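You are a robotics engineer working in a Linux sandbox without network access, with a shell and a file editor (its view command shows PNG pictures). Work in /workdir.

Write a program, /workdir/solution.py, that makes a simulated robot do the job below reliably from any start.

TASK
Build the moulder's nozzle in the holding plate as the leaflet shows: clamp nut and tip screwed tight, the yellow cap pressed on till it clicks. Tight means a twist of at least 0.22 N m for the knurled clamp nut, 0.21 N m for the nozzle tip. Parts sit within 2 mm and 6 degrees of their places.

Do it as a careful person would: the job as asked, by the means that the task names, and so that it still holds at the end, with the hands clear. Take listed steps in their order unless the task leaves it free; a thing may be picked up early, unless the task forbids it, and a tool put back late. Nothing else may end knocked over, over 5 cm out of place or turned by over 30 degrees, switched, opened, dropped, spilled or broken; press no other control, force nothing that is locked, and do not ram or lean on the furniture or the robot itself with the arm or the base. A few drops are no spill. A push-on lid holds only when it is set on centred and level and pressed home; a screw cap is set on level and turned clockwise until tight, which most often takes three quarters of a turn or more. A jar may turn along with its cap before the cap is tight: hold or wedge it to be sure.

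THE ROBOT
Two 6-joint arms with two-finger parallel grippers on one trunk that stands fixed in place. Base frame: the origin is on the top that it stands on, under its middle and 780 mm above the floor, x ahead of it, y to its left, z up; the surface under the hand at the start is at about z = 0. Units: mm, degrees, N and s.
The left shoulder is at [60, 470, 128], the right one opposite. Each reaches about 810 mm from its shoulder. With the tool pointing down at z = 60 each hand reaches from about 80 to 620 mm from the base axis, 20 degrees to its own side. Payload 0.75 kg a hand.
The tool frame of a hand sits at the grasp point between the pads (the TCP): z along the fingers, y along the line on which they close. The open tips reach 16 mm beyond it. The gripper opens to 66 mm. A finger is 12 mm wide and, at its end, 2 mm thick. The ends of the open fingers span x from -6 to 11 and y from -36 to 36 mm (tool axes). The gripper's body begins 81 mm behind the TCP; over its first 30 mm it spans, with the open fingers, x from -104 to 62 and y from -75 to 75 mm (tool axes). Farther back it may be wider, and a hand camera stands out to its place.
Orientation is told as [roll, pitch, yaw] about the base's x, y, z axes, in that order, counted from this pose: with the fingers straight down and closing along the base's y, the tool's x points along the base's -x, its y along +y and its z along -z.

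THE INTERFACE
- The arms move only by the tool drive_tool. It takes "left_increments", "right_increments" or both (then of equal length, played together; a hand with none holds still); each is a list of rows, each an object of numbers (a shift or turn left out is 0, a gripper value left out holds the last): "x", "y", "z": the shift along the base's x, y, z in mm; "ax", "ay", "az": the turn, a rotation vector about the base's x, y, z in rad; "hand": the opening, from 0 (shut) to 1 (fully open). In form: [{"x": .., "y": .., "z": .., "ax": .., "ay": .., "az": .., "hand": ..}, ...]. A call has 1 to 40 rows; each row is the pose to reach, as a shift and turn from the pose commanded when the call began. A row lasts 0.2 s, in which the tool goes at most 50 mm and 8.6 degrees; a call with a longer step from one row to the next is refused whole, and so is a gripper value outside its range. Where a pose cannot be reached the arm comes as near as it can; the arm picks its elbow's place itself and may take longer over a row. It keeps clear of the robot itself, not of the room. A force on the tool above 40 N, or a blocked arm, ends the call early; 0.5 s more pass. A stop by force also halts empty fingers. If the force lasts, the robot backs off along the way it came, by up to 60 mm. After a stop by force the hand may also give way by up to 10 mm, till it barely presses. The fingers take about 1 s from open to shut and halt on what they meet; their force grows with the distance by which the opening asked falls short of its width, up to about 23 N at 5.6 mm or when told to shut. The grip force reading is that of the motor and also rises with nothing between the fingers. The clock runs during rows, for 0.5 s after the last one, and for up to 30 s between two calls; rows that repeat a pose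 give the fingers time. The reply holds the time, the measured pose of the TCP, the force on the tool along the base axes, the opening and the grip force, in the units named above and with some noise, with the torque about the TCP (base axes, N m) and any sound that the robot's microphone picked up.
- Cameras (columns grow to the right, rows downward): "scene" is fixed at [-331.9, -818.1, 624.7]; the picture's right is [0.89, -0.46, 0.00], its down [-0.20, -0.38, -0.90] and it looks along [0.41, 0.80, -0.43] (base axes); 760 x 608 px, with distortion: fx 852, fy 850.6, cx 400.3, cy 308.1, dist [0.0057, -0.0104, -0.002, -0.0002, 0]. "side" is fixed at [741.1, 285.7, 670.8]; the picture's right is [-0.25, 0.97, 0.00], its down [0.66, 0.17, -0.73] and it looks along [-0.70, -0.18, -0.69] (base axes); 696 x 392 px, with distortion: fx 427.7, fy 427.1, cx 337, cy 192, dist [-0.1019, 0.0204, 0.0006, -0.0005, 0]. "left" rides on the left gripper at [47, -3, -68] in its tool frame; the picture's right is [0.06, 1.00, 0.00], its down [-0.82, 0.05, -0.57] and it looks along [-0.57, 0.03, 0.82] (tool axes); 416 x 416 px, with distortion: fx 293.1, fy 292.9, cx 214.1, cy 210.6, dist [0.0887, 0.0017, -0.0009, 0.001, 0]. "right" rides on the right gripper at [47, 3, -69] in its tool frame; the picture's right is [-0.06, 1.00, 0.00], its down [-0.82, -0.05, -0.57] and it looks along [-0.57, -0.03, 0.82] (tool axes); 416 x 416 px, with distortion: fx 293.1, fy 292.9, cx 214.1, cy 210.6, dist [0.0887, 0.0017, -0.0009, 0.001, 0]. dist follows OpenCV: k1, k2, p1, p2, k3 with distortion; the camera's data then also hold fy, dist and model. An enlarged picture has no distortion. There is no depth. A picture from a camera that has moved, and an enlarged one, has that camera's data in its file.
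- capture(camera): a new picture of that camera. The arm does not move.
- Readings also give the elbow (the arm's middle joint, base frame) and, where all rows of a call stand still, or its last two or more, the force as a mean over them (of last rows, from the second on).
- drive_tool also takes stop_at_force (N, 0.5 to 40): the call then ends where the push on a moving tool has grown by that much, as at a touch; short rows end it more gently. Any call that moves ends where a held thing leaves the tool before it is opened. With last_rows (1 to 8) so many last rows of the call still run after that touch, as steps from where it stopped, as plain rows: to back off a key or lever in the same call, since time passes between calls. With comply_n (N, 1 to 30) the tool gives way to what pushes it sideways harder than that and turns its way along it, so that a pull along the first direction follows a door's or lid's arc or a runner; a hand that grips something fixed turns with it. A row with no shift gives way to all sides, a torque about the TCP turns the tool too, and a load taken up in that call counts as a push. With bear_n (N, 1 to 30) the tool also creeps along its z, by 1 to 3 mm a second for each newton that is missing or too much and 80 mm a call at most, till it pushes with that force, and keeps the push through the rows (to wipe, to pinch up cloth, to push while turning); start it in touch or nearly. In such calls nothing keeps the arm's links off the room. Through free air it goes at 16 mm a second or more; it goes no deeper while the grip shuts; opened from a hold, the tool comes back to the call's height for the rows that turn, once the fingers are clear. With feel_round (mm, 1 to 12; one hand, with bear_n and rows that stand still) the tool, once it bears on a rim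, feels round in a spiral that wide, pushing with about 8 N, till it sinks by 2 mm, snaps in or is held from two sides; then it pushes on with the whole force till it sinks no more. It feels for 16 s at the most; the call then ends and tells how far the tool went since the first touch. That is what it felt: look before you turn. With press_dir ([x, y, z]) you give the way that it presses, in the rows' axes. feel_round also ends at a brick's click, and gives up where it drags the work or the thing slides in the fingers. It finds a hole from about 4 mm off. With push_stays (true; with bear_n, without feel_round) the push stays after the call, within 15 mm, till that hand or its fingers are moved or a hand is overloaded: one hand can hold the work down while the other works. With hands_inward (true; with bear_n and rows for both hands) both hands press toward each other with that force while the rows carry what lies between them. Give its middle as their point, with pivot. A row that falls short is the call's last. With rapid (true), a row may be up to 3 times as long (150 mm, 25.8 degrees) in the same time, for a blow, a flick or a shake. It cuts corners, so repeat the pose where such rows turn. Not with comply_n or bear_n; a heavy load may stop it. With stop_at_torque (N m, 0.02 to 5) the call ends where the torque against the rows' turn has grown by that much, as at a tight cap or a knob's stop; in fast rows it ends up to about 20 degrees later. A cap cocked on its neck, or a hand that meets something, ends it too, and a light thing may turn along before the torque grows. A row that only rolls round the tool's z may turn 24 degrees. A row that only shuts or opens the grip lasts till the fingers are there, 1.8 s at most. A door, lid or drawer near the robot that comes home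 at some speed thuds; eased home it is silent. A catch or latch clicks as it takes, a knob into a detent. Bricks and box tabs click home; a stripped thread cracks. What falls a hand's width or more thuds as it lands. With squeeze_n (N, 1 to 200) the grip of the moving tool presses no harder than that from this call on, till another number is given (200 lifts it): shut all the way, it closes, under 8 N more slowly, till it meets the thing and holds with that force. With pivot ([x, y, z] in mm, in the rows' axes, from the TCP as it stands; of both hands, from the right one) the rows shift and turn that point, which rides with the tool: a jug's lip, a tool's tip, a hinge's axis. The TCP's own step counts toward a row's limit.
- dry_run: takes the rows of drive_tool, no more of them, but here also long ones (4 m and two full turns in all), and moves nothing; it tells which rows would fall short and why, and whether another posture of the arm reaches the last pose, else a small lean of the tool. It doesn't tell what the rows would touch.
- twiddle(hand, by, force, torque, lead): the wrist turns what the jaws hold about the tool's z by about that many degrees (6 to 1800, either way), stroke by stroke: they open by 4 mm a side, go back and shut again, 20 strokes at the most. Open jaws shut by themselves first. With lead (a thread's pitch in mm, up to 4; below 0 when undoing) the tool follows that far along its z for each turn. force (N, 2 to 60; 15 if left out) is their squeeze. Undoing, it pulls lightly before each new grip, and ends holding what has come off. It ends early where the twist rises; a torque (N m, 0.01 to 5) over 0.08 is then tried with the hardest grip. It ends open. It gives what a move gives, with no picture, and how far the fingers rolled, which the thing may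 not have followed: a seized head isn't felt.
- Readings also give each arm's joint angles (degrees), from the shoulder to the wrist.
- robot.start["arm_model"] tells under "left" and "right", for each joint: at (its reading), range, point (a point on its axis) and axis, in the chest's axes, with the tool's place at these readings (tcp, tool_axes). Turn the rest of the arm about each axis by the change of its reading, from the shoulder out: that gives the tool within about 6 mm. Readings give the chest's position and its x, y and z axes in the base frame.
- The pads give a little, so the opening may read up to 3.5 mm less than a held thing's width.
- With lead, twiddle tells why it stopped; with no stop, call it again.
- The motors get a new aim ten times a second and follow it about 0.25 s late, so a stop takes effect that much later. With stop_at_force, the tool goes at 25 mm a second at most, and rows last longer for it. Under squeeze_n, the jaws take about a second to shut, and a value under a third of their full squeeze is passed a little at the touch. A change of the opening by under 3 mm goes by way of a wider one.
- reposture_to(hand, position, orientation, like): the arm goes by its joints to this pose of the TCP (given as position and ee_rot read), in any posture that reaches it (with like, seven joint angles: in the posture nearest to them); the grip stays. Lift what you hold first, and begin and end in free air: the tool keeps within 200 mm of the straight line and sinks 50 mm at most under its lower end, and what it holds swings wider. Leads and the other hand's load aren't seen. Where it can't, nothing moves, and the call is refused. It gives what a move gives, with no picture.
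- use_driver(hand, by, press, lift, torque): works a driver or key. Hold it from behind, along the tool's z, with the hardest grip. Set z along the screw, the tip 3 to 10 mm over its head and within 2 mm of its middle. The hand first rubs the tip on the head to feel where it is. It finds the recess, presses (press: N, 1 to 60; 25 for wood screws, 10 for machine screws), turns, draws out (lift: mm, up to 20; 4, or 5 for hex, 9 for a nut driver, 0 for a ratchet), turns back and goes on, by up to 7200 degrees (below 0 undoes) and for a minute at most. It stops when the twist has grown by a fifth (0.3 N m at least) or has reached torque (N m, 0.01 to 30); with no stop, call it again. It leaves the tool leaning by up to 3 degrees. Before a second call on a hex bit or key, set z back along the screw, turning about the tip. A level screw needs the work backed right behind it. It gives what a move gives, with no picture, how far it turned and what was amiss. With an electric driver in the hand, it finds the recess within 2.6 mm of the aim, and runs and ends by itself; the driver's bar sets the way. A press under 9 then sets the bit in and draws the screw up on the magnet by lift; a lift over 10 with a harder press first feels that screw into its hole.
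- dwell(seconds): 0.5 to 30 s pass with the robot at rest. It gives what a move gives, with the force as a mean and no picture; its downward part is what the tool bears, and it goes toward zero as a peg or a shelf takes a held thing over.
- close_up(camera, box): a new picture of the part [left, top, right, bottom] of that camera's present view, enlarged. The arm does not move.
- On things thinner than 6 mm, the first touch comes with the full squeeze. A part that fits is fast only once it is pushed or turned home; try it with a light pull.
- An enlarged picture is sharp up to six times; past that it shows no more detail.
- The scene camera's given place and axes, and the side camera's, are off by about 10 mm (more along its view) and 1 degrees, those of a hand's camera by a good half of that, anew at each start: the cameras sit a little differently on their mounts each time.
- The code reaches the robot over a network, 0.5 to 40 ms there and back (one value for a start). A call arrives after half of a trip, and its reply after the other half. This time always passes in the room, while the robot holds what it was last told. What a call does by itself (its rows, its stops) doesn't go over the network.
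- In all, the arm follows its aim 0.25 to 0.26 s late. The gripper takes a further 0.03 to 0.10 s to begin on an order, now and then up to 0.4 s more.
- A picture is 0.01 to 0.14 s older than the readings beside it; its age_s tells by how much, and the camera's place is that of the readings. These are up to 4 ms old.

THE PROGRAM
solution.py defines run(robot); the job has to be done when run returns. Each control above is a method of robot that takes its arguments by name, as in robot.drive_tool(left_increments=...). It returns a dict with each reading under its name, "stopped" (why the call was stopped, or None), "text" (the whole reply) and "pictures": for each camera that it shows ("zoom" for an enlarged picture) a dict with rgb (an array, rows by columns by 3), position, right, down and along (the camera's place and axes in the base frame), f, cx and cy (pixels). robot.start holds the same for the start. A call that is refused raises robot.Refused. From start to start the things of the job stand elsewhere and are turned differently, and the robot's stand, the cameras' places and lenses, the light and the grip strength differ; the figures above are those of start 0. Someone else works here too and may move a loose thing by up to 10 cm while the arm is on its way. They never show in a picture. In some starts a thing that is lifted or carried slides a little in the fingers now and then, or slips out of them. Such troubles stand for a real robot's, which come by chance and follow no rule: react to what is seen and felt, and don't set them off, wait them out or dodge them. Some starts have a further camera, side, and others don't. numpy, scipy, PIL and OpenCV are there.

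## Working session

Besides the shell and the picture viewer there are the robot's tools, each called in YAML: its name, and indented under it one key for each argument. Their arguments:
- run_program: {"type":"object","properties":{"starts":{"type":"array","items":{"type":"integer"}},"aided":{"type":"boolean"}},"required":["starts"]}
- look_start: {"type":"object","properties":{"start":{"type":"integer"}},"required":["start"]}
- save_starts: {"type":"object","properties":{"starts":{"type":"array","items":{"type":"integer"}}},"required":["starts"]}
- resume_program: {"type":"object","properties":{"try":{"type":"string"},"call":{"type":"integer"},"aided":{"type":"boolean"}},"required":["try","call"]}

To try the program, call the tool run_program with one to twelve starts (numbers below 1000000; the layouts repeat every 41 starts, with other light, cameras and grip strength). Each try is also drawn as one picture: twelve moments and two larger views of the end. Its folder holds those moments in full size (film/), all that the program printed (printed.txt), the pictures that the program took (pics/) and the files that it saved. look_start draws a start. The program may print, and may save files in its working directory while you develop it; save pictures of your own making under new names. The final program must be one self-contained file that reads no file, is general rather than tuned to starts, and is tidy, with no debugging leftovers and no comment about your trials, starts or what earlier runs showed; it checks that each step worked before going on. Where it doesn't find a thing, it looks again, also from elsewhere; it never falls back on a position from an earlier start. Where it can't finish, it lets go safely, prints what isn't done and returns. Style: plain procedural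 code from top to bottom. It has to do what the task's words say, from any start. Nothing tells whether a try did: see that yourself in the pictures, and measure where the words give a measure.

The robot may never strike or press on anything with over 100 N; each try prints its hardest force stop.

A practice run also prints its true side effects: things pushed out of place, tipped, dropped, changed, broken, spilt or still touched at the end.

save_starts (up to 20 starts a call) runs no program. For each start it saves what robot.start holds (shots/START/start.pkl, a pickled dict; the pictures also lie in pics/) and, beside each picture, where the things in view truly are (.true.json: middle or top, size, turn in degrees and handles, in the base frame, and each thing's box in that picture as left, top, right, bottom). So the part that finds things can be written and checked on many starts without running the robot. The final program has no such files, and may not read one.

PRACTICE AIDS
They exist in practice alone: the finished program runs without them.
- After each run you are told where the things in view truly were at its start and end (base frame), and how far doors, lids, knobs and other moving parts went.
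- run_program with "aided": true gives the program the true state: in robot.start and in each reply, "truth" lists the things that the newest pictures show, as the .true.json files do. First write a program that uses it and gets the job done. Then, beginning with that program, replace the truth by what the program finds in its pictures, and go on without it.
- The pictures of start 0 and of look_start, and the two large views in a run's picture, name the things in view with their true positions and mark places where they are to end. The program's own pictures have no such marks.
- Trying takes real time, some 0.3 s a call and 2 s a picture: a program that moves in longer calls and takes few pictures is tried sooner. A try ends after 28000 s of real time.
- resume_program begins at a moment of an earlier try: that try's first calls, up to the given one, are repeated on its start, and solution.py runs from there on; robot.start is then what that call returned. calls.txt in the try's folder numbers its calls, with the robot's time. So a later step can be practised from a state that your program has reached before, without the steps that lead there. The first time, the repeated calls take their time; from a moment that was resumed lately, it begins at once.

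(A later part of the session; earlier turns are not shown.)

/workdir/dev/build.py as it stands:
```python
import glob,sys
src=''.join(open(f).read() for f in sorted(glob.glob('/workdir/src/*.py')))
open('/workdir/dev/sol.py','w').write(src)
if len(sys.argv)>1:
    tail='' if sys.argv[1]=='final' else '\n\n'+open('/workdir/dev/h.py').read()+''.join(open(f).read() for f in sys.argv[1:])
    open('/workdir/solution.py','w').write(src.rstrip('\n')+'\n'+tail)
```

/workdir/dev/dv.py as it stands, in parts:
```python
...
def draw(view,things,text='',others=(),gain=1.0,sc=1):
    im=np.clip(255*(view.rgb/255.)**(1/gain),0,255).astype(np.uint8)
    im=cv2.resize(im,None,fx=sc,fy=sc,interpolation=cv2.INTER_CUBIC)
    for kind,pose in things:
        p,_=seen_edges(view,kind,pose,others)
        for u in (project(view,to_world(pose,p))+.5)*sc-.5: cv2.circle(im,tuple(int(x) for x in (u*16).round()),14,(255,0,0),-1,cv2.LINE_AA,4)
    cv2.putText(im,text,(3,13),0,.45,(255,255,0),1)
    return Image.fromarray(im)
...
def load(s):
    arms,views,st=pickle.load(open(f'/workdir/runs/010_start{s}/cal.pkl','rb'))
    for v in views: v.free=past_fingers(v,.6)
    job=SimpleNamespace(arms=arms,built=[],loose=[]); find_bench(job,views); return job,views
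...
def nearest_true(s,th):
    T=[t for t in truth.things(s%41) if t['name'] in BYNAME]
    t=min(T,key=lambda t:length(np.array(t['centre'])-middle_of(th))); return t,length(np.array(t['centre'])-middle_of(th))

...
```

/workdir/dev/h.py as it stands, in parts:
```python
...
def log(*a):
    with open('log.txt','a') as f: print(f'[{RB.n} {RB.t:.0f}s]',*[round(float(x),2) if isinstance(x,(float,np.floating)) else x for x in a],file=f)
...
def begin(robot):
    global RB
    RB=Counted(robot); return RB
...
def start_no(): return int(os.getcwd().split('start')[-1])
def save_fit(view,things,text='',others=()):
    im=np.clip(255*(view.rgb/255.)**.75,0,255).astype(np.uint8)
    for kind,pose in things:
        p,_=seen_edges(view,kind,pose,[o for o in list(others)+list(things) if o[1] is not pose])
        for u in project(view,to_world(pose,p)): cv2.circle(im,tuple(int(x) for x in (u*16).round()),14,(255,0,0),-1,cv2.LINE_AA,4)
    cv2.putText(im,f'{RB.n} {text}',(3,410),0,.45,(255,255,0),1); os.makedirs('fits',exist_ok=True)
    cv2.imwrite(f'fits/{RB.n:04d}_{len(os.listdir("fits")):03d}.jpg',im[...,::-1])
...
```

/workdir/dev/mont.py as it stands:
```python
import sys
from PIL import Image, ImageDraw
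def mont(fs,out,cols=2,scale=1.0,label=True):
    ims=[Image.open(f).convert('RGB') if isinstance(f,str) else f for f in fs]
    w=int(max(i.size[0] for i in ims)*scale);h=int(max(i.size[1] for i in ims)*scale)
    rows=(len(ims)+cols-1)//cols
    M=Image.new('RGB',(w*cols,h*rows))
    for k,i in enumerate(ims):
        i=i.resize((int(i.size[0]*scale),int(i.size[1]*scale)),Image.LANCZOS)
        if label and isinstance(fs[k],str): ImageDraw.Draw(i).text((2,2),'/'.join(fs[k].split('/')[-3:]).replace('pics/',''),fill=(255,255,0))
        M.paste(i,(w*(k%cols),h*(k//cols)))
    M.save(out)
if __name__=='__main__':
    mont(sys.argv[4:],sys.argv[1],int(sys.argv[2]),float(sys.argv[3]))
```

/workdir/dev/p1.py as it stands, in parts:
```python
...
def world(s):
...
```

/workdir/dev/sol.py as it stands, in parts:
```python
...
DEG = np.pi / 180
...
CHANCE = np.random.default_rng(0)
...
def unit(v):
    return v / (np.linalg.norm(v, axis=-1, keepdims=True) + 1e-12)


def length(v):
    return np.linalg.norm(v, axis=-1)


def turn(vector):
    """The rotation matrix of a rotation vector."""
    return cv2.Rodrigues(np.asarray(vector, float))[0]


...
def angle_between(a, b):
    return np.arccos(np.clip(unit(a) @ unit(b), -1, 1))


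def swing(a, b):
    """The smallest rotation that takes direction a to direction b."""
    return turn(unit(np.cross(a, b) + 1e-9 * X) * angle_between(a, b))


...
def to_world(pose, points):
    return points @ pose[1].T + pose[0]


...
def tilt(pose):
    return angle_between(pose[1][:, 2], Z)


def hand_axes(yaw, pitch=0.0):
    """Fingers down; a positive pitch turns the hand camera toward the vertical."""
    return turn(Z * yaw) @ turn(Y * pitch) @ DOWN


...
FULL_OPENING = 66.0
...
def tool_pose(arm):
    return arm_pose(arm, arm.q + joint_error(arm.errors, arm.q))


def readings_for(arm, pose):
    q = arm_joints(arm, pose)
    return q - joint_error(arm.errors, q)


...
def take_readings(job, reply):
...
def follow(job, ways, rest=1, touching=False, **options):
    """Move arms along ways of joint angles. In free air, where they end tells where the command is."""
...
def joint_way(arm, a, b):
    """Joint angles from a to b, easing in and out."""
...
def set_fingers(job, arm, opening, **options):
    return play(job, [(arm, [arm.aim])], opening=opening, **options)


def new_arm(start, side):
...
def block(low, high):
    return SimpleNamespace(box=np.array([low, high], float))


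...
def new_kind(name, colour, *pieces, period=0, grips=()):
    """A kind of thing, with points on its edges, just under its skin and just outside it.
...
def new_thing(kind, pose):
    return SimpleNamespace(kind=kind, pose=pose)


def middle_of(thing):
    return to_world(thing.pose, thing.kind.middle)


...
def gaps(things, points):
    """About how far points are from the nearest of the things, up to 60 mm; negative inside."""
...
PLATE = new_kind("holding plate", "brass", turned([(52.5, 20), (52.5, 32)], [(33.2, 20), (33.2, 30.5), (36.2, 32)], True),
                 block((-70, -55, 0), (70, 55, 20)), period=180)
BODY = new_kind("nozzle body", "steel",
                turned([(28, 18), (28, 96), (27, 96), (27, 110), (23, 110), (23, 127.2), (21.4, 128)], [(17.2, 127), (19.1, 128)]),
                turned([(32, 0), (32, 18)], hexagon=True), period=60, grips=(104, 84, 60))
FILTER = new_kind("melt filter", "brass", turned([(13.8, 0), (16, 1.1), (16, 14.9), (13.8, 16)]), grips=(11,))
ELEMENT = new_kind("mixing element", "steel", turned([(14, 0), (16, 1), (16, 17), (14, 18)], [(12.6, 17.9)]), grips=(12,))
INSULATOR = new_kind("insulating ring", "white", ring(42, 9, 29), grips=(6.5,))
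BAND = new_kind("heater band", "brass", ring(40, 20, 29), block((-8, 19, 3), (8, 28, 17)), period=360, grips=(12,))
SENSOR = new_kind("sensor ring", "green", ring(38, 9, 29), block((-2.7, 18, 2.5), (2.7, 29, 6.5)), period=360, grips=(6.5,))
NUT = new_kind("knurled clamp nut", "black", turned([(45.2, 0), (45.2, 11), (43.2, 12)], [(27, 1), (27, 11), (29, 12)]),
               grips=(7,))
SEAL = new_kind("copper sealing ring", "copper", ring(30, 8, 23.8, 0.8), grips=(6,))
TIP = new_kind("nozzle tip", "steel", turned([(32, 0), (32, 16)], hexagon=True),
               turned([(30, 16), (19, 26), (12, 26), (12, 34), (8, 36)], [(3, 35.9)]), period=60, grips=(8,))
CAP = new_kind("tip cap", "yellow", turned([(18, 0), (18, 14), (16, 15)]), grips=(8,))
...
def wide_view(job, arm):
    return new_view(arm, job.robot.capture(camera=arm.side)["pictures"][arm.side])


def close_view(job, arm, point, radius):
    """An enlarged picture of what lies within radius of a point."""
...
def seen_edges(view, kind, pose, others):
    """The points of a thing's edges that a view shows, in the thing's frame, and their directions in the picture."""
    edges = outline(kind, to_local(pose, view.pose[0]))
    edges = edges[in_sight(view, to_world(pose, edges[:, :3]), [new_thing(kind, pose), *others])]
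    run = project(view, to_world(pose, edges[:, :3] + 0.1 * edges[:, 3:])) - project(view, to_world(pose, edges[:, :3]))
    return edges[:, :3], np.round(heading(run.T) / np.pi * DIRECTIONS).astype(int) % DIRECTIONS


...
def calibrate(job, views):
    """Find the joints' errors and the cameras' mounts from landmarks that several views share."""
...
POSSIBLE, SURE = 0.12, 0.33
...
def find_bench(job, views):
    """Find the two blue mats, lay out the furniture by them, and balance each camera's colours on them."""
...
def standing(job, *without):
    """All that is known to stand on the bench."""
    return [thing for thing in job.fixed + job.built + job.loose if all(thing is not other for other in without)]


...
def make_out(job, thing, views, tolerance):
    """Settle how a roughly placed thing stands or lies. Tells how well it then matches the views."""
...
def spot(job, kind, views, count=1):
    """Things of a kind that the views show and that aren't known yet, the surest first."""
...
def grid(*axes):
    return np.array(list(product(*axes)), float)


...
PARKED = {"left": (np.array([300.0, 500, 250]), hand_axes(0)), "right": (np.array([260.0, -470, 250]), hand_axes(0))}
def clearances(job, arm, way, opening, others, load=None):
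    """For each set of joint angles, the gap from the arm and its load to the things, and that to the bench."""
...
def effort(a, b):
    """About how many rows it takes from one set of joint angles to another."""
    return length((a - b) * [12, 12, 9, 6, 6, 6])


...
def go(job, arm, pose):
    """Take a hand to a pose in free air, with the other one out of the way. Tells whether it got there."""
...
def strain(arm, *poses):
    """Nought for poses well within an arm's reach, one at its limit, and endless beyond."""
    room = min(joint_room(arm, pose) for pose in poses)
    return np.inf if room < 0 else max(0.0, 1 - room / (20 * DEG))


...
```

```bash
cd /workdir; cat > src/55_looking.py <<'E'
# ---------------------------------------------------------------- looking

# Places of the hands, with their yaw and pitch in degrees, from which they see the whole bench.
SURVEY = {
    "left": [(300, 230, 220, 0, 25), (150, 300, 220, 0, 30), (130, 150, 220, 0, 30), (170, 40, 200, 0, 25),
             (320, 90, 200, 0, 20), (340, 400, 220, -20, 25), (290, 470, 200, -70, 0), (310, 330, 200, -125, 0),
             (330, 260, 200, -180, 0), (230, 400, 190, -130, 0)],
    "right": [(300, -60, 195, 0, 20), (150, 0, 200, 0, 25), (130, -150, 220, 0, 30), (170, -300, 220, 0, 30),
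              (330, -310, 220, 0, 25), (340, -170, 220, 20, 25), (290, -200, 190, 70, 0), (310, -150, 200, 125, 0),
              (300, -120, 200, 180, 0), (230, -40, 190, 130, 0)],
}


def survey(job):
    views = []
    for stops in zip(*(SURVEY[arm.side] for arm in job.arms)):
        poses = [(np.array(stop[:3], float), hand_axes(stop[3] * DEG, stop[4] * DEG)) for stop in stops]
        follow(job, [(arm, joint_way(arm, arm.q, readings_for(arm, pose))) for arm, pose in zip(job.arms, poses)])
        views += [wide_view(job, arm) for arm in job.arms]
    return views


def look_at(job, point, side, distance, others, radius=8.0):
    """Bring a camera to where it sees a point, from near a given side. Returns its arm, or None."""
    options = []
    for arm, k in product(job.arms, range(500)):
        direction = unit(unit(side) + CHANCE.normal(0, 0.1 + k / 1000, 3))
        eye = point + direction * (distance + CHANCE.uniform(0, 110))
        axes = hand_axes(CHANCE.uniform(0, 2 * np.pi))
        axes = swing(axes @ arm.mount[1] @ [0, CHANCE.uniform(-0.35, 0.05), 1], -direction) @ axes
        pose = eye - axes @ arm.mount[0], axes
        cost = strain(arm, pose) + 4 * angle_between(direction, side) + length(eye - point) / 100
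        if cost < np.inf and axes[2, 2] < -0.4:
            options.append((cost + 0.06 * effort(arm.q, readings_for(arm, pose)), arm, pose, eye))
    for _, arm, pose, eye in sorted(options, key=lambda option: option[0]):
        line = np.linspace(point + 20 * unit(eye - point), eye, 25)
        if np.all(gaps(others, line) > np.linspace(radius, 0, 25)) and \
                min(clearances(job, arm, [readings_for(arm, pose)], FULL_OPENING, standing(job))) > 18 and go(job, arm, pose):
            if arm.opening < FULL_OPENING - 5:
                set_fingers(job, arm, FULL_OPENING)
            return arm
    return None


def close_views(job, thing, sides, margin=10.0):
    views, point = [], middle_of(thing)
    for side in sides:
        arm = look_at(job, point, side, 110 + 1.3 * thing.kind.size, standing(job, thing), 4.0)
        if arm:
            views.append(close_view(job, arm, point, thing.kind.size + margin))
    return views


def look_around(job, points):
    views = []
    for point in points:
        arm = look_at(job, point, Z - 0.2 * X + CHANCE.normal(0, 0.2, 3), 230, job.fixed, 0.0)
        if arm:
            views.append(wide_view(job, arm))
    return views


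def inspect(job, thing):
    """Look closely at a loose thing from two sides and settle its pose. Tells whether it is there."""
    axis = thing.pose[1][:, 2]
    side = 1.2 * unit(axis * [1, 1, 0]) if abs(axis[2]) < 0.6 and thing.kind is not BODY else 0.5 * Y
    views = close_views(job, thing, [Z + side, Z - side])
    thing.share = make_out(job, thing, views, 0.25) if views else 0
    thing.views = views
    return thing.share > POSSIBLE


E
cat > dev/t_f1.py <<'E'
def run(robot):
    robot=begin(robot)
    job=SimpleNamespace(robot=robot,arms=[new_arm(robot.start,s) for s in('left','right')],built=[],loose=[],setbacks=0)
    take_readings(job,robot.start)
    for a in job.arms: a.aim=a.q
    L,R=job.arms; views=survey(job); log(calibrate(job,views),find_bench(job,views),job.mats.pose[0])
    N={ELEMENT.name:4,BAND.name:3}
    ghost=new_thing(new_kind('','',block((30,-330,0),(400,330,128))),(0*Z,np.eye(3))); job.loose=[ghost]
    views+=look_around(job,to_world(job.mats.pose,grid((245,),(-290,-240,-190,-130),(20,)))); job.loose=[]
    for k in (PLATE,BAND,SENSOR,INSULATOR,SEAL,CAP,FILTER,TIP,BODY,NUT,ELEMENT):
        n=N.get(k.name,1); c=spot(job,k,views,n); job.loose+=c[:n]
        log(k.name,*[f'{t.share:.2f} {middle_of(t).round()} {tilt(t.pose)/DEG:.0f};' for t in c])
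    extra=[]
    try:
        for t in job.loose:
            if abs(t.pose[1][2,2])<.96 or t.share<.2:
                inspect(job,t); log('inspect',t.kind.name,t.share,middle_of(t),tilt(t.pose)/DEG)
                for v in t.views: save_fit(v,[t],f'{t.share:.2f}')
        if start_no()==7:
            P=to_world(job.mats.pose,np.array([262,-170,90.]))
            for side in ((-1,0,.5),(-.6,-.8,.6),(-.6,.7,.6),(-.1,0,1),(0,-.6,1),(-.15,.5,1)):
                a=look_at(job,P,np.array(side),230,[]); extra.append(wide_view(job,a))
            P=to_world(job.mats.pose,np.array([300,-300,60.]))
            for side in ((-1,0,.5),(-.6,-.8,.6),(-.6,.7,.6),(-.1,0,1),(0,-.6,1)):
                a=look_at(job,P,np.array(side),230,[]); extra.append(wide_view(job,a))
        if start_no()==13:
            go(job,L,(np.array([250,120,190.]),hand_axes(0)))
            A=turn(X*55*DEG)@hand_axes(-np.pi/2); follow(job,[(R,joint_way(R,R.q,readings_for(R,(np.array([250,-110,270.]),A))))])
            A=turn(X*55*DEG)@hand_axes(np.pi/2); follow(job,[(R,joint_way(R,R.q,readings_for(R,(np.array([250,-110,270.]),A))))])
            for yaw in (45,0,-45,-90,-135,-180):
                follow(job,[(L,joint_way(L,L.q,readings_for(L,(np.array([250,120,190.]),hand_axes(yaw*DEG)))))],opening=66 if yaw>-100 else 25,rest=5)
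                v=wide_view(job,R); v.other=tool_pose(L),L.opening; extra.append(v)
    except Exception: log(traceback.format_exc())
    job.robot=None; job.reply=None
    for v in views+extra: v.distances=None
    pickle.dump((job,views,extra),open('job.pkl','wb'))
E
python3 - <<'E'
p='/workdir/dev/h.py'; s=open(p).read()
s=s.replace('''    for kind,pose in things:
        p,_=seen_edges(view,kind,pose,[o for o in list(others)+list(things) if o[1] is not pose])''','''    for th in things:
        kind,pose=th.kind,th.pose
        p,_=seen_edges(view,kind,pose,[o for o in list(others)+list(things) if o is not th])''')
open(p,'w').write(s)
E
sed -i '/hand_axes(-np.pi\/2); follow/d' dev/t_f1.py; python3 dev/build.py dev/t_f1.py; cd dev; cat > p2.py <<'E'
import p1; from p1 import *
p1.SG=1; world(7); L,R=job.arms
print(readings_for(R,(np.array([250,-110,270.]),turn(X*55*DEG)@hand_axes(np.pi/2)))/DEG)
def follow_(job,ways,**k):
    for a,w in ways: a.q=w[-1]; print('  ',a.side,len(w),a.q/DEG,tool_pose(a)[0])
    return True
sol.follow=follow_
for t in job.loose[:6]:
    t0=time.time(); a=look_at(job,middle_of(t),Z+.5*Y,125,standing(job,t),4); print(t.kind.name,middle_of(t),a and a.side,time.time()-t0)
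job.loose=[new_thing(new_kind('','',block((30,-330,0),(400,330,128))),(0*Z,np.eye(3)))]
for a in job.arms: a.q=readings_for(a,PARKED[a.side])
for p in to_world(job.mats.pose,grid((245,),(-290,-240,-190,-130),(20,))): look_at(job,p,Z-.2*X,230,job.fixed,0)
E
python3 p2.py
```

```text
[ 44.92 -15.27 114.92  50.87  49.82 -67.11]
   right 12 [ 79.3    3.82  98.8    7.63  91.45 131.51] [  90.97 -138.81  165.79]
nozzle body [  81. -179.   64.] right 0.219451904296875
   right 12 [ -1.02 -29.75 113.97   0.43  98.28   1.14] [ 260. -470.  250.]
   left 14 [-57.83  -7.23 142.33 -62.04  47.56 -23.  ] [ 99.89 163.95  84.03]
melt filter [102. 127.   8.] left 0.2192399501800537
   left 9 [-56.28  28.19  83.89 -46.43  45.   -69.8 ] [295.14 -51.17 114.35]
mixing element [ 296. -109.   17.] left 0.19264888763427734
   left 6 [-71.27  45.04  61.47 -39.8   53.35 -57.49] [ 171.36 -145.2    67.09]
mixing element [ 156. -183.    8.] left 0.18828368186950684
   left 34 [-62.62  40.85  58.96   9.22  38.07 133.82] [ 397.4  -103.99  118.9 ]
mixing element [ 406. -161.    8.] left 0.2236802577972412
   left 19 [-57.36  35.56  67.07   4.38  74.74  33.85] [359.62  47.41  77.28]
mixing element [365.  21.   9.] left 0.1852414608001709
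   right 8 [14.12  7.36 93.08 24.18 89.46 46.48] [ 395.11 -296.07  184.34]
   right 5 [28.55 13.04 79.67  9.18 93.08 43.02] [ 404.16 -239.73  197.88]
   right 5 [27.09 11.36 86.67 23.46 82.98 59.47] [ 394.96 -203.63  186.75]
   right 4 [35.05 13.97 83.9  18.55 77.58 54.07] [ 390.13 -155.09  177.32]
```

run_program:
  starts: [7,13,17,23,28,29,34,21,14,16]
  aided: true

```text
start 7: the program ran to its end; ended at 153 s after 72 calls; force stops 0; side effects: none; picture: runs/019_start7/film.png
truly, at the start (base frame, mm): holding plate middle [285.0, 0.0, 16.0], turned -90.0 degrees; nozzle body middle [81.0, -179.0, 64.0], turned -125.0 degrees; melt filter middle [102.0, 127.0, 8.0], turned -96.0 degrees; mixing element middle [296.0, -109.0, 17.0], turned 40.0 degrees; mixing element middle [156.0, -183.0, 8.0], turned -90.0 degrees; mixing element middle [406.0, -161.0, 8.0], turned 105.0 degrees; mixing element middle [365.0, 21.0, 9.0], turned -171.0 degrees; insulating ring middle [228.0, 340.0, 5.0], turned -80.0 degrees; heater band middle [224.0, 223.0, 18.0], turned 43.0 degrees; heater band middle [288.0, 217.0, 18.0], turned -3.0 degrees; sensor ring middle [290.0, 139.0, 13.0], turned 180.0 degrees; heater band middle [360.0, 243.0, 18.0], turned 0.0 degrees; copper sealing ring middle [288.0, -205.0, 12.0], turned -94.0 degrees; knurled clamp nut middle [360.0, 145.0, 14.0], turned -90.0 degrees; nozzle tip middle [181.0, 3.0, 18.0], turned -117.0 degrees; tip cap middle [409.0, -251.0, 8.0], turned -105.0 degrees
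truly, at the end (base frame, mm): holding plate middle [285.0, 0.0, 16.0], turned -90.0 degrees; nozzle body middle [81.0, -179.0, 64.0], turned -125.0 degrees; melt filter middle [102.0, 127.0, 8.0], turned -96.0 degrees; mixing element middle [296.0, -109.0, 17.0], turned 40.0 degrees; mixing element middle [156.0, -183.0, 8.0], turned -90.0 degrees; mixing element middle [406.0, -161.0, 8.0], turned 105.0 degrees; mixing element middle [365.0, 21.0, 9.0], turned -171.0 degrees; insulating ring middle [228.0, 340.0, 5.0], turned -80.0 degrees; heater band middle [224.0, 223.0, 18.0], turned 43.0 degrees; heater band middle [288.0, 217.0, 18.0], turned -3.0 degrees; sensor ring middle [290.0, 139.0, 13.0], turned 180.0 degrees; heater band middle [360.0, 243.0, 18.0], turned 0.0 degrees; copper sealing ring middle [357.0, -169.0, 12.0], turned -94.0 degrees; knurled clamp nut middle [360.0, 145.0, 14.0], turned -90.0 degrees; nozzle tip middle [181.0, 3.0, 18.0], turned -117.0 degrees; tip cap middle [409.0, -251.0, 8.0], turned -105.0 degrees

start 13: the program ran to its end; ended at 119 s after 58 calls; force stops 0; side effects: none; picture: runs/019_start13/film.png
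truly, at the start (base frame, mm): holding plate middle [231.0, -3.0, 16.0], turned 5.0 degrees; nozzle body middle [295.0, -231.0, 72.0], turned -13.0 degrees; melt filter middle [188.0, -164.0, 16.0], turned -21.0 degrees; mixing element middle [409.0, -182.0, 8.0], turned -90.0 degrees; mixing element middle [65.0, -80.0, 9.0], turned -144.0 degrees; mixing element middle [238.0, -219.0, 17.0], turned 90.0 degrees; mixing element middle [141.0, -294.0, 9.0], turned 144.0 degrees; insulating ring middle [352.0, 60.0, 5.0], turned -27.0 degrees; heater band middle [216.0, 303.0, 14.0], turned 16.0 degrees; heater band middle [346.0, 263.0, 18.0], turned 165.0 degrees; sensor ring middle [290.0, 139.0, 13.0], turned 180.0 degrees; heater band middle [223.0, 152.0, 18.0], turned -124.0 degrees; copper sealing ring middle [349.0, -35.0, 4.0], turned 60.0 degrees; knurled clamp nut middle [360.0, 145.0, 14.0], turned -90.0 degrees; nozzle tip middle [270.0, -113.0, 26.0], turned 107.0 degrees; tip cap middle [175.0, -221.0, 16.0], turned -82.0 degrees
truly, at the end (base frame, mm): holding plate middle [231.0, -3.0, 16.0], turned 5.0 degrees; nozzle body middle [295.0, -231.0, 72.0], turned -13.0 degrees; melt filter middle [188.0, -164.0, 16.0], turned -21.0 degrees; mixing element middle [409.0, -182.0, 8.0], turned -90.0 degrees; mixing element middle [65.0, -80.0, 9.0], turned -144.0 degrees; mixing element middle [238.0, -219.0, 17.0], turned 90.0 degrees; mixing element middle [141.0, -294.0, 9.0], turned 144.0 degrees; insulating ring middle [352.0, 60.0, 5.0], turned -27.0 degrees; heater band middle [216.0, 303.0, 14.0], turned 16.0 degrees; heater band middle [346.0, 263.0, 18.0], turned 165.0 degrees; sensor ring middle [290.0, 139.0, 13.0], turned 180.0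 degrees; heater band middle [223.0, 152.0, 18.0], turned -124.0 degrees; copper sealing ring middle [349.0, -35.0, 4.0], turned 60.0 degrees; knurled clamp nut middle [360.0, 145.0, 14.0], turned -90.0 degrees; nozzle tip middle [270.0, -113.0, 26.0], turned 107.0 degrees; tip cap middle [175.0, -221.0, 16.0], turned -82.0 degrees

start 17: the program ran to its end; ended at 86 s after 43 calls; force stops 0; side effects: none; picture: runs/019_start17/film.png
truly, at the start (base frame, mm): holding plate middle [285.0, 100.0, 16.0], turned -90.0 degrees; nozzle body middle [435.0, -190.0, 33.0], turned -153.0 degrees; melt filter middle [145.0, 170.0, 8.0], turned -46.0 degrees; mixing element middle [180.0, -75.0, 17.0], turned 112.0 degrees; mixing element middle [313.0, -143.0, 17.0], turned -4.0 degrees; mixing element middle [325.0, -8.0, 17.0], turned 168.0 degrees; mixing element middle [72.0, 118.0, 9.0], turned -62.0 degrees; insulating ring middle [227.0, 222.0, 13.0], turned -2.0 degrees; heater band middle [214.0, 302.0, 18.0], turned 93.0 degrees; heater band middle [288.0, 343.0, 18.0], turned 0.0 degrees; sensor ring middle [290.0, 239.0, 13.0], turned -180.0 degrees; heater band middle [360.0, 343.0, 18.0], turned 0.0 degrees; copper sealing ring middle [72.0, -65.0, 4.0], turned 145.0 degrees; knurled clamp nut middle [348.0, 229.0, 14.0], turned -4.0 degrees; nozzle tip middle [288.0, -59.0, 26.0], turned 36.0 degrees; tip cap middle [44.0, 211.0, 8.0], turned -178.0 degrees
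truly, at the end (base frame, mm): holding plate middle [285.0, 100.0, 16.0], turned -90.0 degrees; nozzle body middle [435.0, -190.0, 33.0], turned -153.0 degrees; melt filter middle [145.0, 170.0, 8.0], turned -46.0 degrees; mixing element middle [180.0, -75.0, 17.0], turned 112.0 degrees; mixing element middle [313.0, -143.0, 17.0], turned -4.0 degrees; mixing element middle [325.0, -8.0, 17.0], turned 168.0 degrees; mixing element middle [72.0, 118.0, 9.0], turned -62.0 degrees; insulating ring middle [227.0, 222.0, 13.0], turned -2.0 degrees; heater band middle [214.0, 302.0, 18.0], turned 93.0 degrees; heater band middle [288.0, 343.0, 18.0], turned 0.0 degrees; sensor ring middle [290.0, 239.0, 13.0], turned -180.0 degrees; heater band middle [360.0, 343.0, 18.0], turned 0.0 degrees; copper sealing ring middle [72.0, -65.0, 4.0], turned 145.0 degrees; knurled clamp nut middle [348.0, 229.0, 14.0], turned -4.0 degrees; nozzle tip middle [288.0, -59.0, 26.0], turned 36.0 degrees; tip cap middle [44.0, 211.0, 8.0], turned -178.0 degrees

start 23: the program ran to its end; ended at 86 s after 43 calls; force stops 0; side effects: none; picture: runs/019_start23/film.png
truly, at the start (base frame, mm): holding plate middle [282.0, 105.0, 16.0], turned -92.0 degrees; nozzle body middle [73.0, 95.0, 64.0], turned -78.0 degrees; melt filter middle [175.0, -18.0, 16.0], turned 137.0 degrees; mixing element middle [131.0, 278.0, 9.0], turned 92.0 degrees; mixing element middle [97.0, 153.0, 9.0], turned -147.0 degrees; mixing element middle [186.0, -176.0, 17.0], turned -88.0 degrees; mixing element middle [185.0, 148.0, 9.0], turned -95.0 degrees; insulating ring middle [211.0, 255.0, 13.0], turned 38.0 degrees; heater band middle [234.0, 442.0, 10.0], turned -46.0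 degrees; heater band middle [276.0, 318.0, 18.0], turned 177.0 degrees; sensor ring middle [290.0, 239.0, 13.0], turned -180.0 degrees; heater band middle [360.0, 343.0, 18.0], turned 0.0 degrees; copper sealing ring middle [339.0, -49.0, 12.0], turned 172.0 degrees; knurled clamp nut middle [360.0, 245.0, 14.0], turned -90.0 degrees; nozzle tip middle [403.0, -87.0, 23.0], turned 120.0 degrees; tip cap middle [176.0, -116.0, 16.0], turned -69.0 degrees
truly, at the end (base frame, mm): holding plate middle [282.0, 105.0, 16.0], turned -92.0 degrees; nozzle body middle [73.0, 95.0, 64.0], turned -78.0 degrees; melt filter middle [175.0, -18.0, 16.0], turned 137.0 degrees; mixing element middle [131.0, 278.0, 9.0], turned 92.0 degrees; mixing element middle [97.0, 153.0, 9.0], turned -147.0 degrees; mixing element middle [186.0, -176.0, 17.0], turned -88.0 degrees; mixing element middle [185.0, 148.0, 9.0], turned -95.0 degrees; insulating ring middle [211.0, 255.0, 13.0], turned 38.0 degrees; heater band middle [234.0, 442.0, 10.0], turned -46.0 degrees; heater band middle [276.0, 318.0, 18.0], turned 177.0 degrees; sensor ring middle [290.0, 239.0, 13.0], turned -180.0 degrees; heater band middle [360.0, 343.0, 18.0], turned 0.0 degrees; copper sealing ring middle [339.0, -49.0, 12.0], turned 172.0 degrees; knurled clamp nut middle [360.0, 245.0, 14.0], turned -90.0 degrees; nozzle tip middle [403.0, -87.0, 23.0], turned 120.0 degrees; tip cap middle [176.0, -116.0, 16.0], turned -69.0 degrees

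start 28: the program ran to its end; ended at 105 s after 49 calls; force stops 0; side effects: none; picture: runs/019_start28/film.png
truly, at the start (base frame, mm): holding plate middle [321.0, 4.0, 16.0], turned -87.0 degrees; nozzle body middle [80.0, 93.0, 15.0], turned 5.0 degrees; melt filter middle [176.0, -39.0, 8.0], turned 178.0 degrees; mixing element middle [232.0, -273.0, 17.0], turned -119.0 degrees; mixing element middle [412.0, -125.0, 8.0], turned -87.0 degrees; mixing element middle [117.0, -107.0, 9.0], turned 68.0 degrees; mixing element middle [352.0, -194.0, 17.0], turned 55.0 degrees; insulating ring middle [220.0, 145.0, 13.0], turned -90.0 degrees; heater band middle [218.0, 220.0, 18.0], turned -105.0 degrees; heater band middle [288.0, 243.0, 18.0], turned 0.0 degrees; sensor ring middle [283.0, 155.0, 13.0], turned -83.0 degrees; heater band middle [360.0, 243.0, 18.0], turned 0.0 degrees; copper sealing ring middle [266.0, -150.0, 12.0], turned -100.0 degrees; knurled clamp nut middle [360.0, 145.0, 14.0], turned -90.0 degrees; nozzle tip middle [192.0, -141.0, 26.0], turned 32.0 degrees; tip cap middle [79.0, -68.0, 8.0], turned 152.0 degrees
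truly, at the end (base frame, mm): holding plate middle [321.0, 4.0, 16.0], turned -87.0 degrees; nozzle body middle [80.0, 93.0, 15.0], turned 5.0 degrees; melt filter middle [176.0, -39.0, 8.0], turned 178.0 degrees; mixing element middle [232.0, -273.0, 17.0], turned -119.0 degrees; mixing element middle [412.0, -125.0, 8.0], turned -87.0 degrees; mixing element middle [117.0, -107.0, 9.0], turned 68.0 degrees; mixing element middle [352.0, -194.0, 17.0], turned 55.0 degrees; insulating ring middle [220.0, 145.0, 13.0], turned -90.0 degrees; heater band middle [218.0, 220.0, 18.0], turned -105.0 degrees; heater band middle [288.0, 243.0, 18.0], turned 0.0 degrees; sensor ring middle [283.0, 155.0, 13.0], turned -83.0 degrees; heater band middle [360.0, 243.0, 18.0], turned 0.0 degrees; copper sealing ring middle [266.0, -150.0, 12.0], turned -100.0 degrees; knurled clamp nut middle [360.0, 145.0, 14.0], turned -90.0 degrees; nozzle tip middle [192.0, -141.0, 26.0], turned 32.0 degrees; tip cap middle [79.0, -68.0, 8.0], turned 152.0 degrees

start 29: the program ran to its end; ended at 86 s after 43 calls; force stops 0; side effects: none; picture: runs/019_start29/film.png
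truly, at the start (base frame, mm): holding plate middle [285.0, 0.0, 16.0], turned -90.0 degrees; nozzle body middle [136.0, -201.0, 64.0], turned 143.0 degrees; melt filter middle [205.0, -147.0, 16.0], turned -50.0 degrees; mixing element middle [54.0, -130.0, 9.0], turned 113.0 degrees; mixing element middle [404.0, -153.0, 8.0], turned -89.0 degrees; mixing element middle [235.0, -114.0, 17.0], turned -8.0 degrees; mixing element middle [232.0, -231.0, 17.0], turned 35.0 degrees; insulating ring middle [225.0, 107.0, 13.0], turned 10.0 degrees; heater band middle [215.0, 340.0, 10.0], turned 16.0 degrees; heater band middle [288.0, 243.0, 18.0], turned 0.0 degrees; sensor ring middle [290.0, 139.0, 13.0], turned -180.0 degrees; heater band middle [360.0, 243.0, 18.0], turned 0.0 degrees; copper sealing ring middle [334.0, -106.0, 12.0], turned -53.0 degrees; knurled clamp nut middle [360.0, 145.0, 14.0], turned -90.0 degrees; nozzle tip middle [132.0, 13.0, 18.0], turned -34.0 degrees; tip cap middle [282.0, -157.0, 16.0], turned 7.0 degrees
truly, at the end (base frame, mm): holding plate middle [285.0, 0.0, 16.0], turned -90.0 degrees; nozzle body middle [136.0, -201.0, 64.0], turned 143.0 degrees; melt filter middle [205.0, -147.0, 16.0], turned -50.0 degrees; mixing element middle [54.0, -130.0, 9.0], turned 113.0 degrees; mixing element middle [404.0, -153.0, 8.0], turned -89.0 degrees; mixing element middle [235.0, -114.0, 17.0], turned -8.0 degrees; mixing element middle [232.0, -231.0, 17.0], turned 35.0 degrees; insulating ring middle [225.0, 107.0, 13.0], turned 10.0 degrees; heater band middle [215.0, 340.0, 10.0], turned 16.0 degrees; heater band middle [288.0, 243.0, 18.0], turned 0.0 degrees; sensor ring middle [290.0, 139.0, 13.0], turned -180.0 degrees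; heater band middle [360.0, 243.0, 18.0], turned 0.0 degrees; copper sealing ring middle [334.0, -106.0, 12.0], turned -53.0 degrees; knurled clamp nut middle [360.0, 145.0, 14.0], turned -90.0 degrees; nozzle tip middle [132.0, 13.0, 18.0], turned -34.0 degrees; tip cap middle [282.0, -157.0, 16.0], turned 7.0 degrees

start 34: the program ran to its end; ended at 104 s after 44 calls; force stops 0; side effects: none; picture: runs/019_start34/film.png
truly, at the start (base frame, mm): holding plate middle [275.0, 5.0, 16.0], turned -93.0 degrees; nozzle body middle [66.0, 127.0, 64.0], turned 40.0 degrees; melt filter middle [412.0, -213.0, 8.0], turned 95.0 degrees; mixing element middle [236.0, -96.0, 17.0], turned -106.0 degrees; mixing element middle [71.0, -107.0, 9.0], turned 149.0 degrees; mixing element middle [102.0, -298.0, 9.0], turned -58.0 degrees; mixing element middle [147.0, -332.0, 9.0], turned -115.0 degrees; insulating ring middle [220.0, 145.0, 13.0], turned -90.0 degrees; heater band middle [225.0, 207.0, 18.0], turned -2.0 degrees; heater band middle [288.0, 243.0, 18.0], turned 0.0 degrees; sensor ring middle [290.0, 139.0, 13.0], turned 180.0 degrees; heater band middle [352.0, 217.0, 18.0], turned -161.0 degrees; copper sealing ring middle [250.0, -268.0, 12.0], turned -179.0 degrees; knurled clamp nut middle [360.0, 145.0, 14.0], turned -90.0 degrees; nozzle tip middle [138.0, -4.0, 18.0], turned -82.0 degrees; tip cap middle [292.0, -152.0, 16.0], turned 50.0 degrees
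truly, at the end (base frame, mm): holding plate middle [275.0, 5.0, 16.0], turned -93.0 degrees; nozzle body middle [66.0, 127.0, 64.0], turned 40.0 degrees; melt filter middle [412.0, -213.0, 8.0], turned 95.0 degrees; mixing element middle [236.0, -96.0, 17.0], turned -106.0 degrees; mixing element middle [71.0, -107.0, 9.0], turned 149.0 degrees; mixing element middle [102.0, -298.0, 9.0], turned -58.0 degrees; mixing element middle [147.0, -332.0, 9.0], turned -115.0 degrees; insulating ring middle [220.0, 145.0, 13.0], turned -90.0 degrees; heater band middle [225.0, 207.0, 18.0], turned -2.0 degrees; heater band middle [288.0, 243.0, 18.0], turned 0.0 degrees; sensor ring middle [290.0, 139.0, 13.0], turned 180.0 degrees; heater band middle [352.0, 217.0, 18.0], turned -161.0 degrees; copper sealing ring middle [250.0, -268.0, 12.0], turned -179.0 degrees; knurled clamp nut middle [360.0, 145.0, 14.0], turned -90.0 degrees; nozzle tip middle [138.0, -4.0, 18.0], turned -82.0 degrees; tip cap middle [292.0, -152.0, 16.0], turned 50.0 degrees

start 21: the program ran to its end; ended at 103 s after 48 calls; force stops 0; side effects: none; picture: runs/019_start21/film.png
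truly, at the start (base frame, mm): holding plate middle [285.0, 100.0, 16.0], turned -90.0 degrees; nozzle body middle [235.0, -91.0, 72.0], turned -119.0 degrees; melt filter middle [203.0, 34.0, 8.0], turned 62.0 degrees; mixing element middle [247.0, 21.0, 8.0], turned -2.0 degrees; mixing element middle [153.0, -272.0, 9.0], turned -163.0 degrees; mixing element middle [87.0, 262.0, 9.0], turned -27.0 degrees; insulating ring middle [217.0, 267.0, 13.0], turned 58.0 degrees; heater band middle [234.0, 366.0, 18.0], turned 2.0 degrees; heater band middle [288.0, 343.0, 18.0], turned 0.0 degrees; sensor ring middle [285.0, 278.0, 13.0], turned 21.0 degrees; heater band middle [360.0, 343.0, 18.0], turned 0.0 degrees; copper sealing ring middle [162.0, -98.0, 9.0], turned -25.0 degrees; knurled clamp nut middle [360.0, 245.0, 14.0], turned -90.0 degrees; nozzle tip middle [66.0, 162.0, 18.0], turned -148.0 degrees; tip cap middle [69.0, -170.0, 8.0], turned -165.0 degrees; air hose middle [439.0, -383.0, 82.0]
truly, at the end (base frame, mm): holding plate middle [285.0, 100.0, 16.0], turned -90.0 degrees; nozzle body middle [235.0, -91.0, 72.0], turned -119.0 degrees; melt filter middle [203.0, 34.0, 8.0], turned 62.0 degrees; mixing element middle [247.0, 21.0, 8.0], turned -2.0 degrees; mixing element middle [69.0, 38.0, 9.0], turned 4.0 degrees; mixing element middle [153.0, -272.0, 9.0], turned -163.0 degrees; mixing element middle [87.0, 262.0, 9.0], turned -27.0 degrees; insulating ring middle [217.0, 267.0, 13.0], turned 58.0 degrees; heater band middle [234.0, 366.0, 18.0], turned 2.0 degrees; heater band middle [288.0, 343.0, 18.0], turned 0.0 degrees; sensor ring middle [285.0, 278.0, 13.0], turned 21.0 degrees; heater band middle [360.0, 343.0, 18.0],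 turned 0.0 degrees; copper sealing ring middle [162.0, -98.0, 9.0], turned -25.0 degrees; knurled clamp nut middle [360.0, 245.0, 14.0], turned -90.0 degrees; nozzle tip middle [66.0, 162.0, 18.0], turned -148.0 degrees; tip cap middle [69.0, -170.0, 8.0], turned -165.0 degrees
truly, parts that move: first near bristle tips slides from 0 (shut) to 28 (open) mm: -0 at the start, -0 to -0 on the way, -0 at the end; second near bristle tips slides from 0 (shut) to 28 (open) mm: -0 at the start, -0 to -0 on the way, -0 at the end

start 14: the program ran to its end; ended at 88 s after 43 calls; force stops 0; side effects: none; picture: runs/019_start14/film.png
truly, at the start (base frame, mm): holding plate middle [285.0, 0.0, 16.0], turned -90.0 degrees; nozzle body middle [436.0, -280.0, 38.0], turned -148.0 degrees; melt filter middle [76.0, -108.0, 8.0], turned 36.0 degrees; mixing element middle [327.0, -99.0, 17.0], turned 60.0 degrees; mixing element middle [251.0, -141.0, 17.0], turned -87.0 degrees; mixing element middle [88.0, 60.0, 9.0], turned 4.0 degrees; mixing element middle [332.0, -142.0, 17.0], turned -34.0 degrees; insulating ring middle [223.0, 118.0, 13.0], turned 39.0 degrees; heater band middle [216.0, 243.0, 18.0], turned 0.0 degrees; heater band middle [288.0, 243.0, 18.0], turned 0.0 degrees; sensor ring middle [290.0, 139.0, 13.0], turned 180.0 degrees; heater band middle [360.0, 243.0, 18.0], turned 0.0 degrees; copper sealing ring middle [140.0, -135.0, 4.0], turned 121.0 degrees; knurled clamp nut middle [360.0, 145.0, 14.0], turned -90.0 degrees; nozzle tip middle [114.0, 106.0, 18.0], turned -91.0 degrees; tip cap middle [370.0, 3.0, 8.0], turned 45.0 degrees
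truly, at the end (base frame, mm): holding plate middle [285.0, 0.0, 16.0], turned -90.0 degrees; nozzle body middle [436.0, -280.0, 38.0], turned -148.0 degrees; melt filter middle [76.0, -108.0, 8.0], turned 36.0 degrees; mixing element middle [327.0, -99.0, 17.0], turned 60.0 degrees; mixing element middle [251.0, -141.0, 17.0], turned -87.0 degrees; mixing element middle [88.0, 60.0, 9.0], turned 4.0 degrees; mixing element middle [332.0, -142.0, 17.0], turned -34.0 degrees; insulating ring middle [223.0, 118.0, 13.0], turned 39.0 degrees; heater band middle [216.0, 243.0, 18.0], turned 0.0 degrees; heater band middle [288.0, 243.0, 18.0], turned 0.0 degrees; sensor ring middle [290.0, 139.0, 13.0], turned 180.0 degrees; heater band middle [360.0, 243.0, 18.0], turned 0.0 degrees; copper sealing ring middle [140.0, -135.0, 4.0], turned 121.0 degrees; knurled clamp nut middle [360.0, 145.0, 14.0], turned -90.0 degrees; nozzle tip middle [114.0, 106.0, 18.0], turned -91.0 degrees; tip cap middle [370.0, 3.0, 8.0], turned 45.0 degrees

start 16: the program ran to its end; ended at 102 s after 47 calls; force stops 0; side effects: none; picture: runs/019_start16/film.png
truly, at the start (base frame, mm): holding plate middle [282.0, 10.0, 16.0], turned -90.0 degrees; nozzle body middle [131.0, -56.0, 64.0], turned -13.0 degrees; melt filter middle [364.0, 105.0, 16.0], turned 109.0 degrees; mixing element middle [365.0, -50.0, 9.0], turned -47.0 degrees; mixing element middle [57.0, -244.0, 9.0], turned -49.0 degrees; mixing element middle [268.0, -165.0, 17.0], turned -156.0 degrees; mixing element middle [360.0, -238.0, 17.0], turned -13.0 degrees; insulating ring middle [221.0, 162.0, 13.0], turned -105.0 degrees; heater band middle [216.0, 243.0, 18.0], turned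 0.0 degrees; heater band middle [296.0, 229.0, 18.0], turned 102.0 degrees; sensor ring middle [290.0, 139.0, 13.0], turned 180.0 degrees; heater band middle [360.0, 243.0, 18.0], turned 0.0 degrees; copper sealing ring middle [120.0, 126.0, 4.0], turned -162.0 degrees; knurled clamp nut middle [237.0, 329.0, 6.0], turned -14.0 degrees; nozzle tip middle [404.0, -190.0, 23.0], turned -44.0 degrees; tip cap middle [158.0, -215.0, 9.0], turned -87.0 degrees
truly, at the end (base frame, mm): holding plate middle [282.0, 10.0, 16.0], turned -90.0 degrees; nozzle body middle [131.0, -56.0, 64.0], turned -13.0 degrees; melt filter middle [364.0, 105.0, 16.0], turned 109.0 degrees; mixing element middle [365.0, -50.0, 9.0], turned -47.0 degrees; mixing element middle [57.0, -244.0, 9.0], turned -49.0 degrees; mixing element middle [268.0, -165.0, 17.0], turned -156.0 degrees; mixing element middle [360.0, -238.0, 17.0], turned -13.0 degrees; insulating ring middle [221.0, 162.0, 13.0], turned -105.0 degrees; heater band middle [216.0, 243.0, 18.0], turned 0.0 degrees; heater band middle [296.0, 229.0, 18.0], turned 102.0 degrees; sensor ring middle [290.0, 139.0, 13.0], turned 180.0 degrees; heater band middle [360.0, 243.0, 18.0], turned 0.0 degrees; copper sealing ring middle [120.0, 126.0, 4.0], turned -162.0 degrees; knurled clamp nut middle [237.0, 329.0, 6.0], turned -14.0 degrees; nozzle tip middle [404.0, -190.0, 23.0], turned -44.0 degrees; tip cap middle [158.0, -215.0, 9.0], turned -87.0 degrees
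```

```bash
cd /workdir/dev; cat > q1.py <<'E'
from dv import *
import glob
ims=[]
for d in sorted(glob.glob('../runs/019_*')):
    s=int(d.split('start')[-1]); job,views,extra=pickle.load(open(d+'/job.pkl','rb')); o=[]
    for t in job.loose:
        tr,dd=nearest_true(s,t)
        if tr['name']!=t.kind.name or dd>14 or t.share<.25 or hasattr(t,'views'): o.append(f"{t.kind.name[-7:]}{'' if tr['name']==t.kind.name and dd<14 else ' WRONG'} {t.share:.2f} {tilt(t.pose)/DEG:.0f}v{tr['tilt']}{'i' if hasattr(t,'views') else ''};")
        if hasattr(t,'views') and abs(t.pose[1][2,2])<.6:
            for v in t.views: ims.append(draw(v,[(t.kind,t.pose)] if t.kind.name==BODY.name else [],f'{s} {t.share:.2f}',gain=1.4).resize((230,230)))
    print(s,len(job.loose),len(extra),job.mats.pose[0],*o)
mont(ims,'m1.png',8)
E
python3 q1.py; grep -A8 Traceback ../runs/019_*/log.txt | tail -12
```

```text
13 16 6 [167.32  -0.83   0.  ] element 0.50 90v90i;
14 16 0 [172.12  -1.98   0.  ] le body 0.48 71v71i;
16 16 0 [170.19  -2.13   0.  ] tip cap 0.47 91v89i; zle tip 0.51 19v19i;
17 16 0 [173.43  99.9    0.  ] le body 0.46 73v73i;
21 16 0 [171.36  97.27   0.  ] ng ring 0.57 21v20i; element WRONG 0.45 178v0; element 0.62 89v90i;
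23 16 0 [173.52 100.76   0.  ] zle tip 0.52 23v23i;
28 16 0 [173.09  -1.42   0.  ] le body 0.45 92v91i; element 0.63 90v90i;
29 16 0 [176.83  -0.74   0.  ] element 0.51 90v90i;
34 16 0 [173.04  -0.48   0.  ]  filter 0.61 90v90i;
7 16 11 [173.03  -3.21   0.  ] element 0.62 91v90i; element 0.62 90v90i;
```

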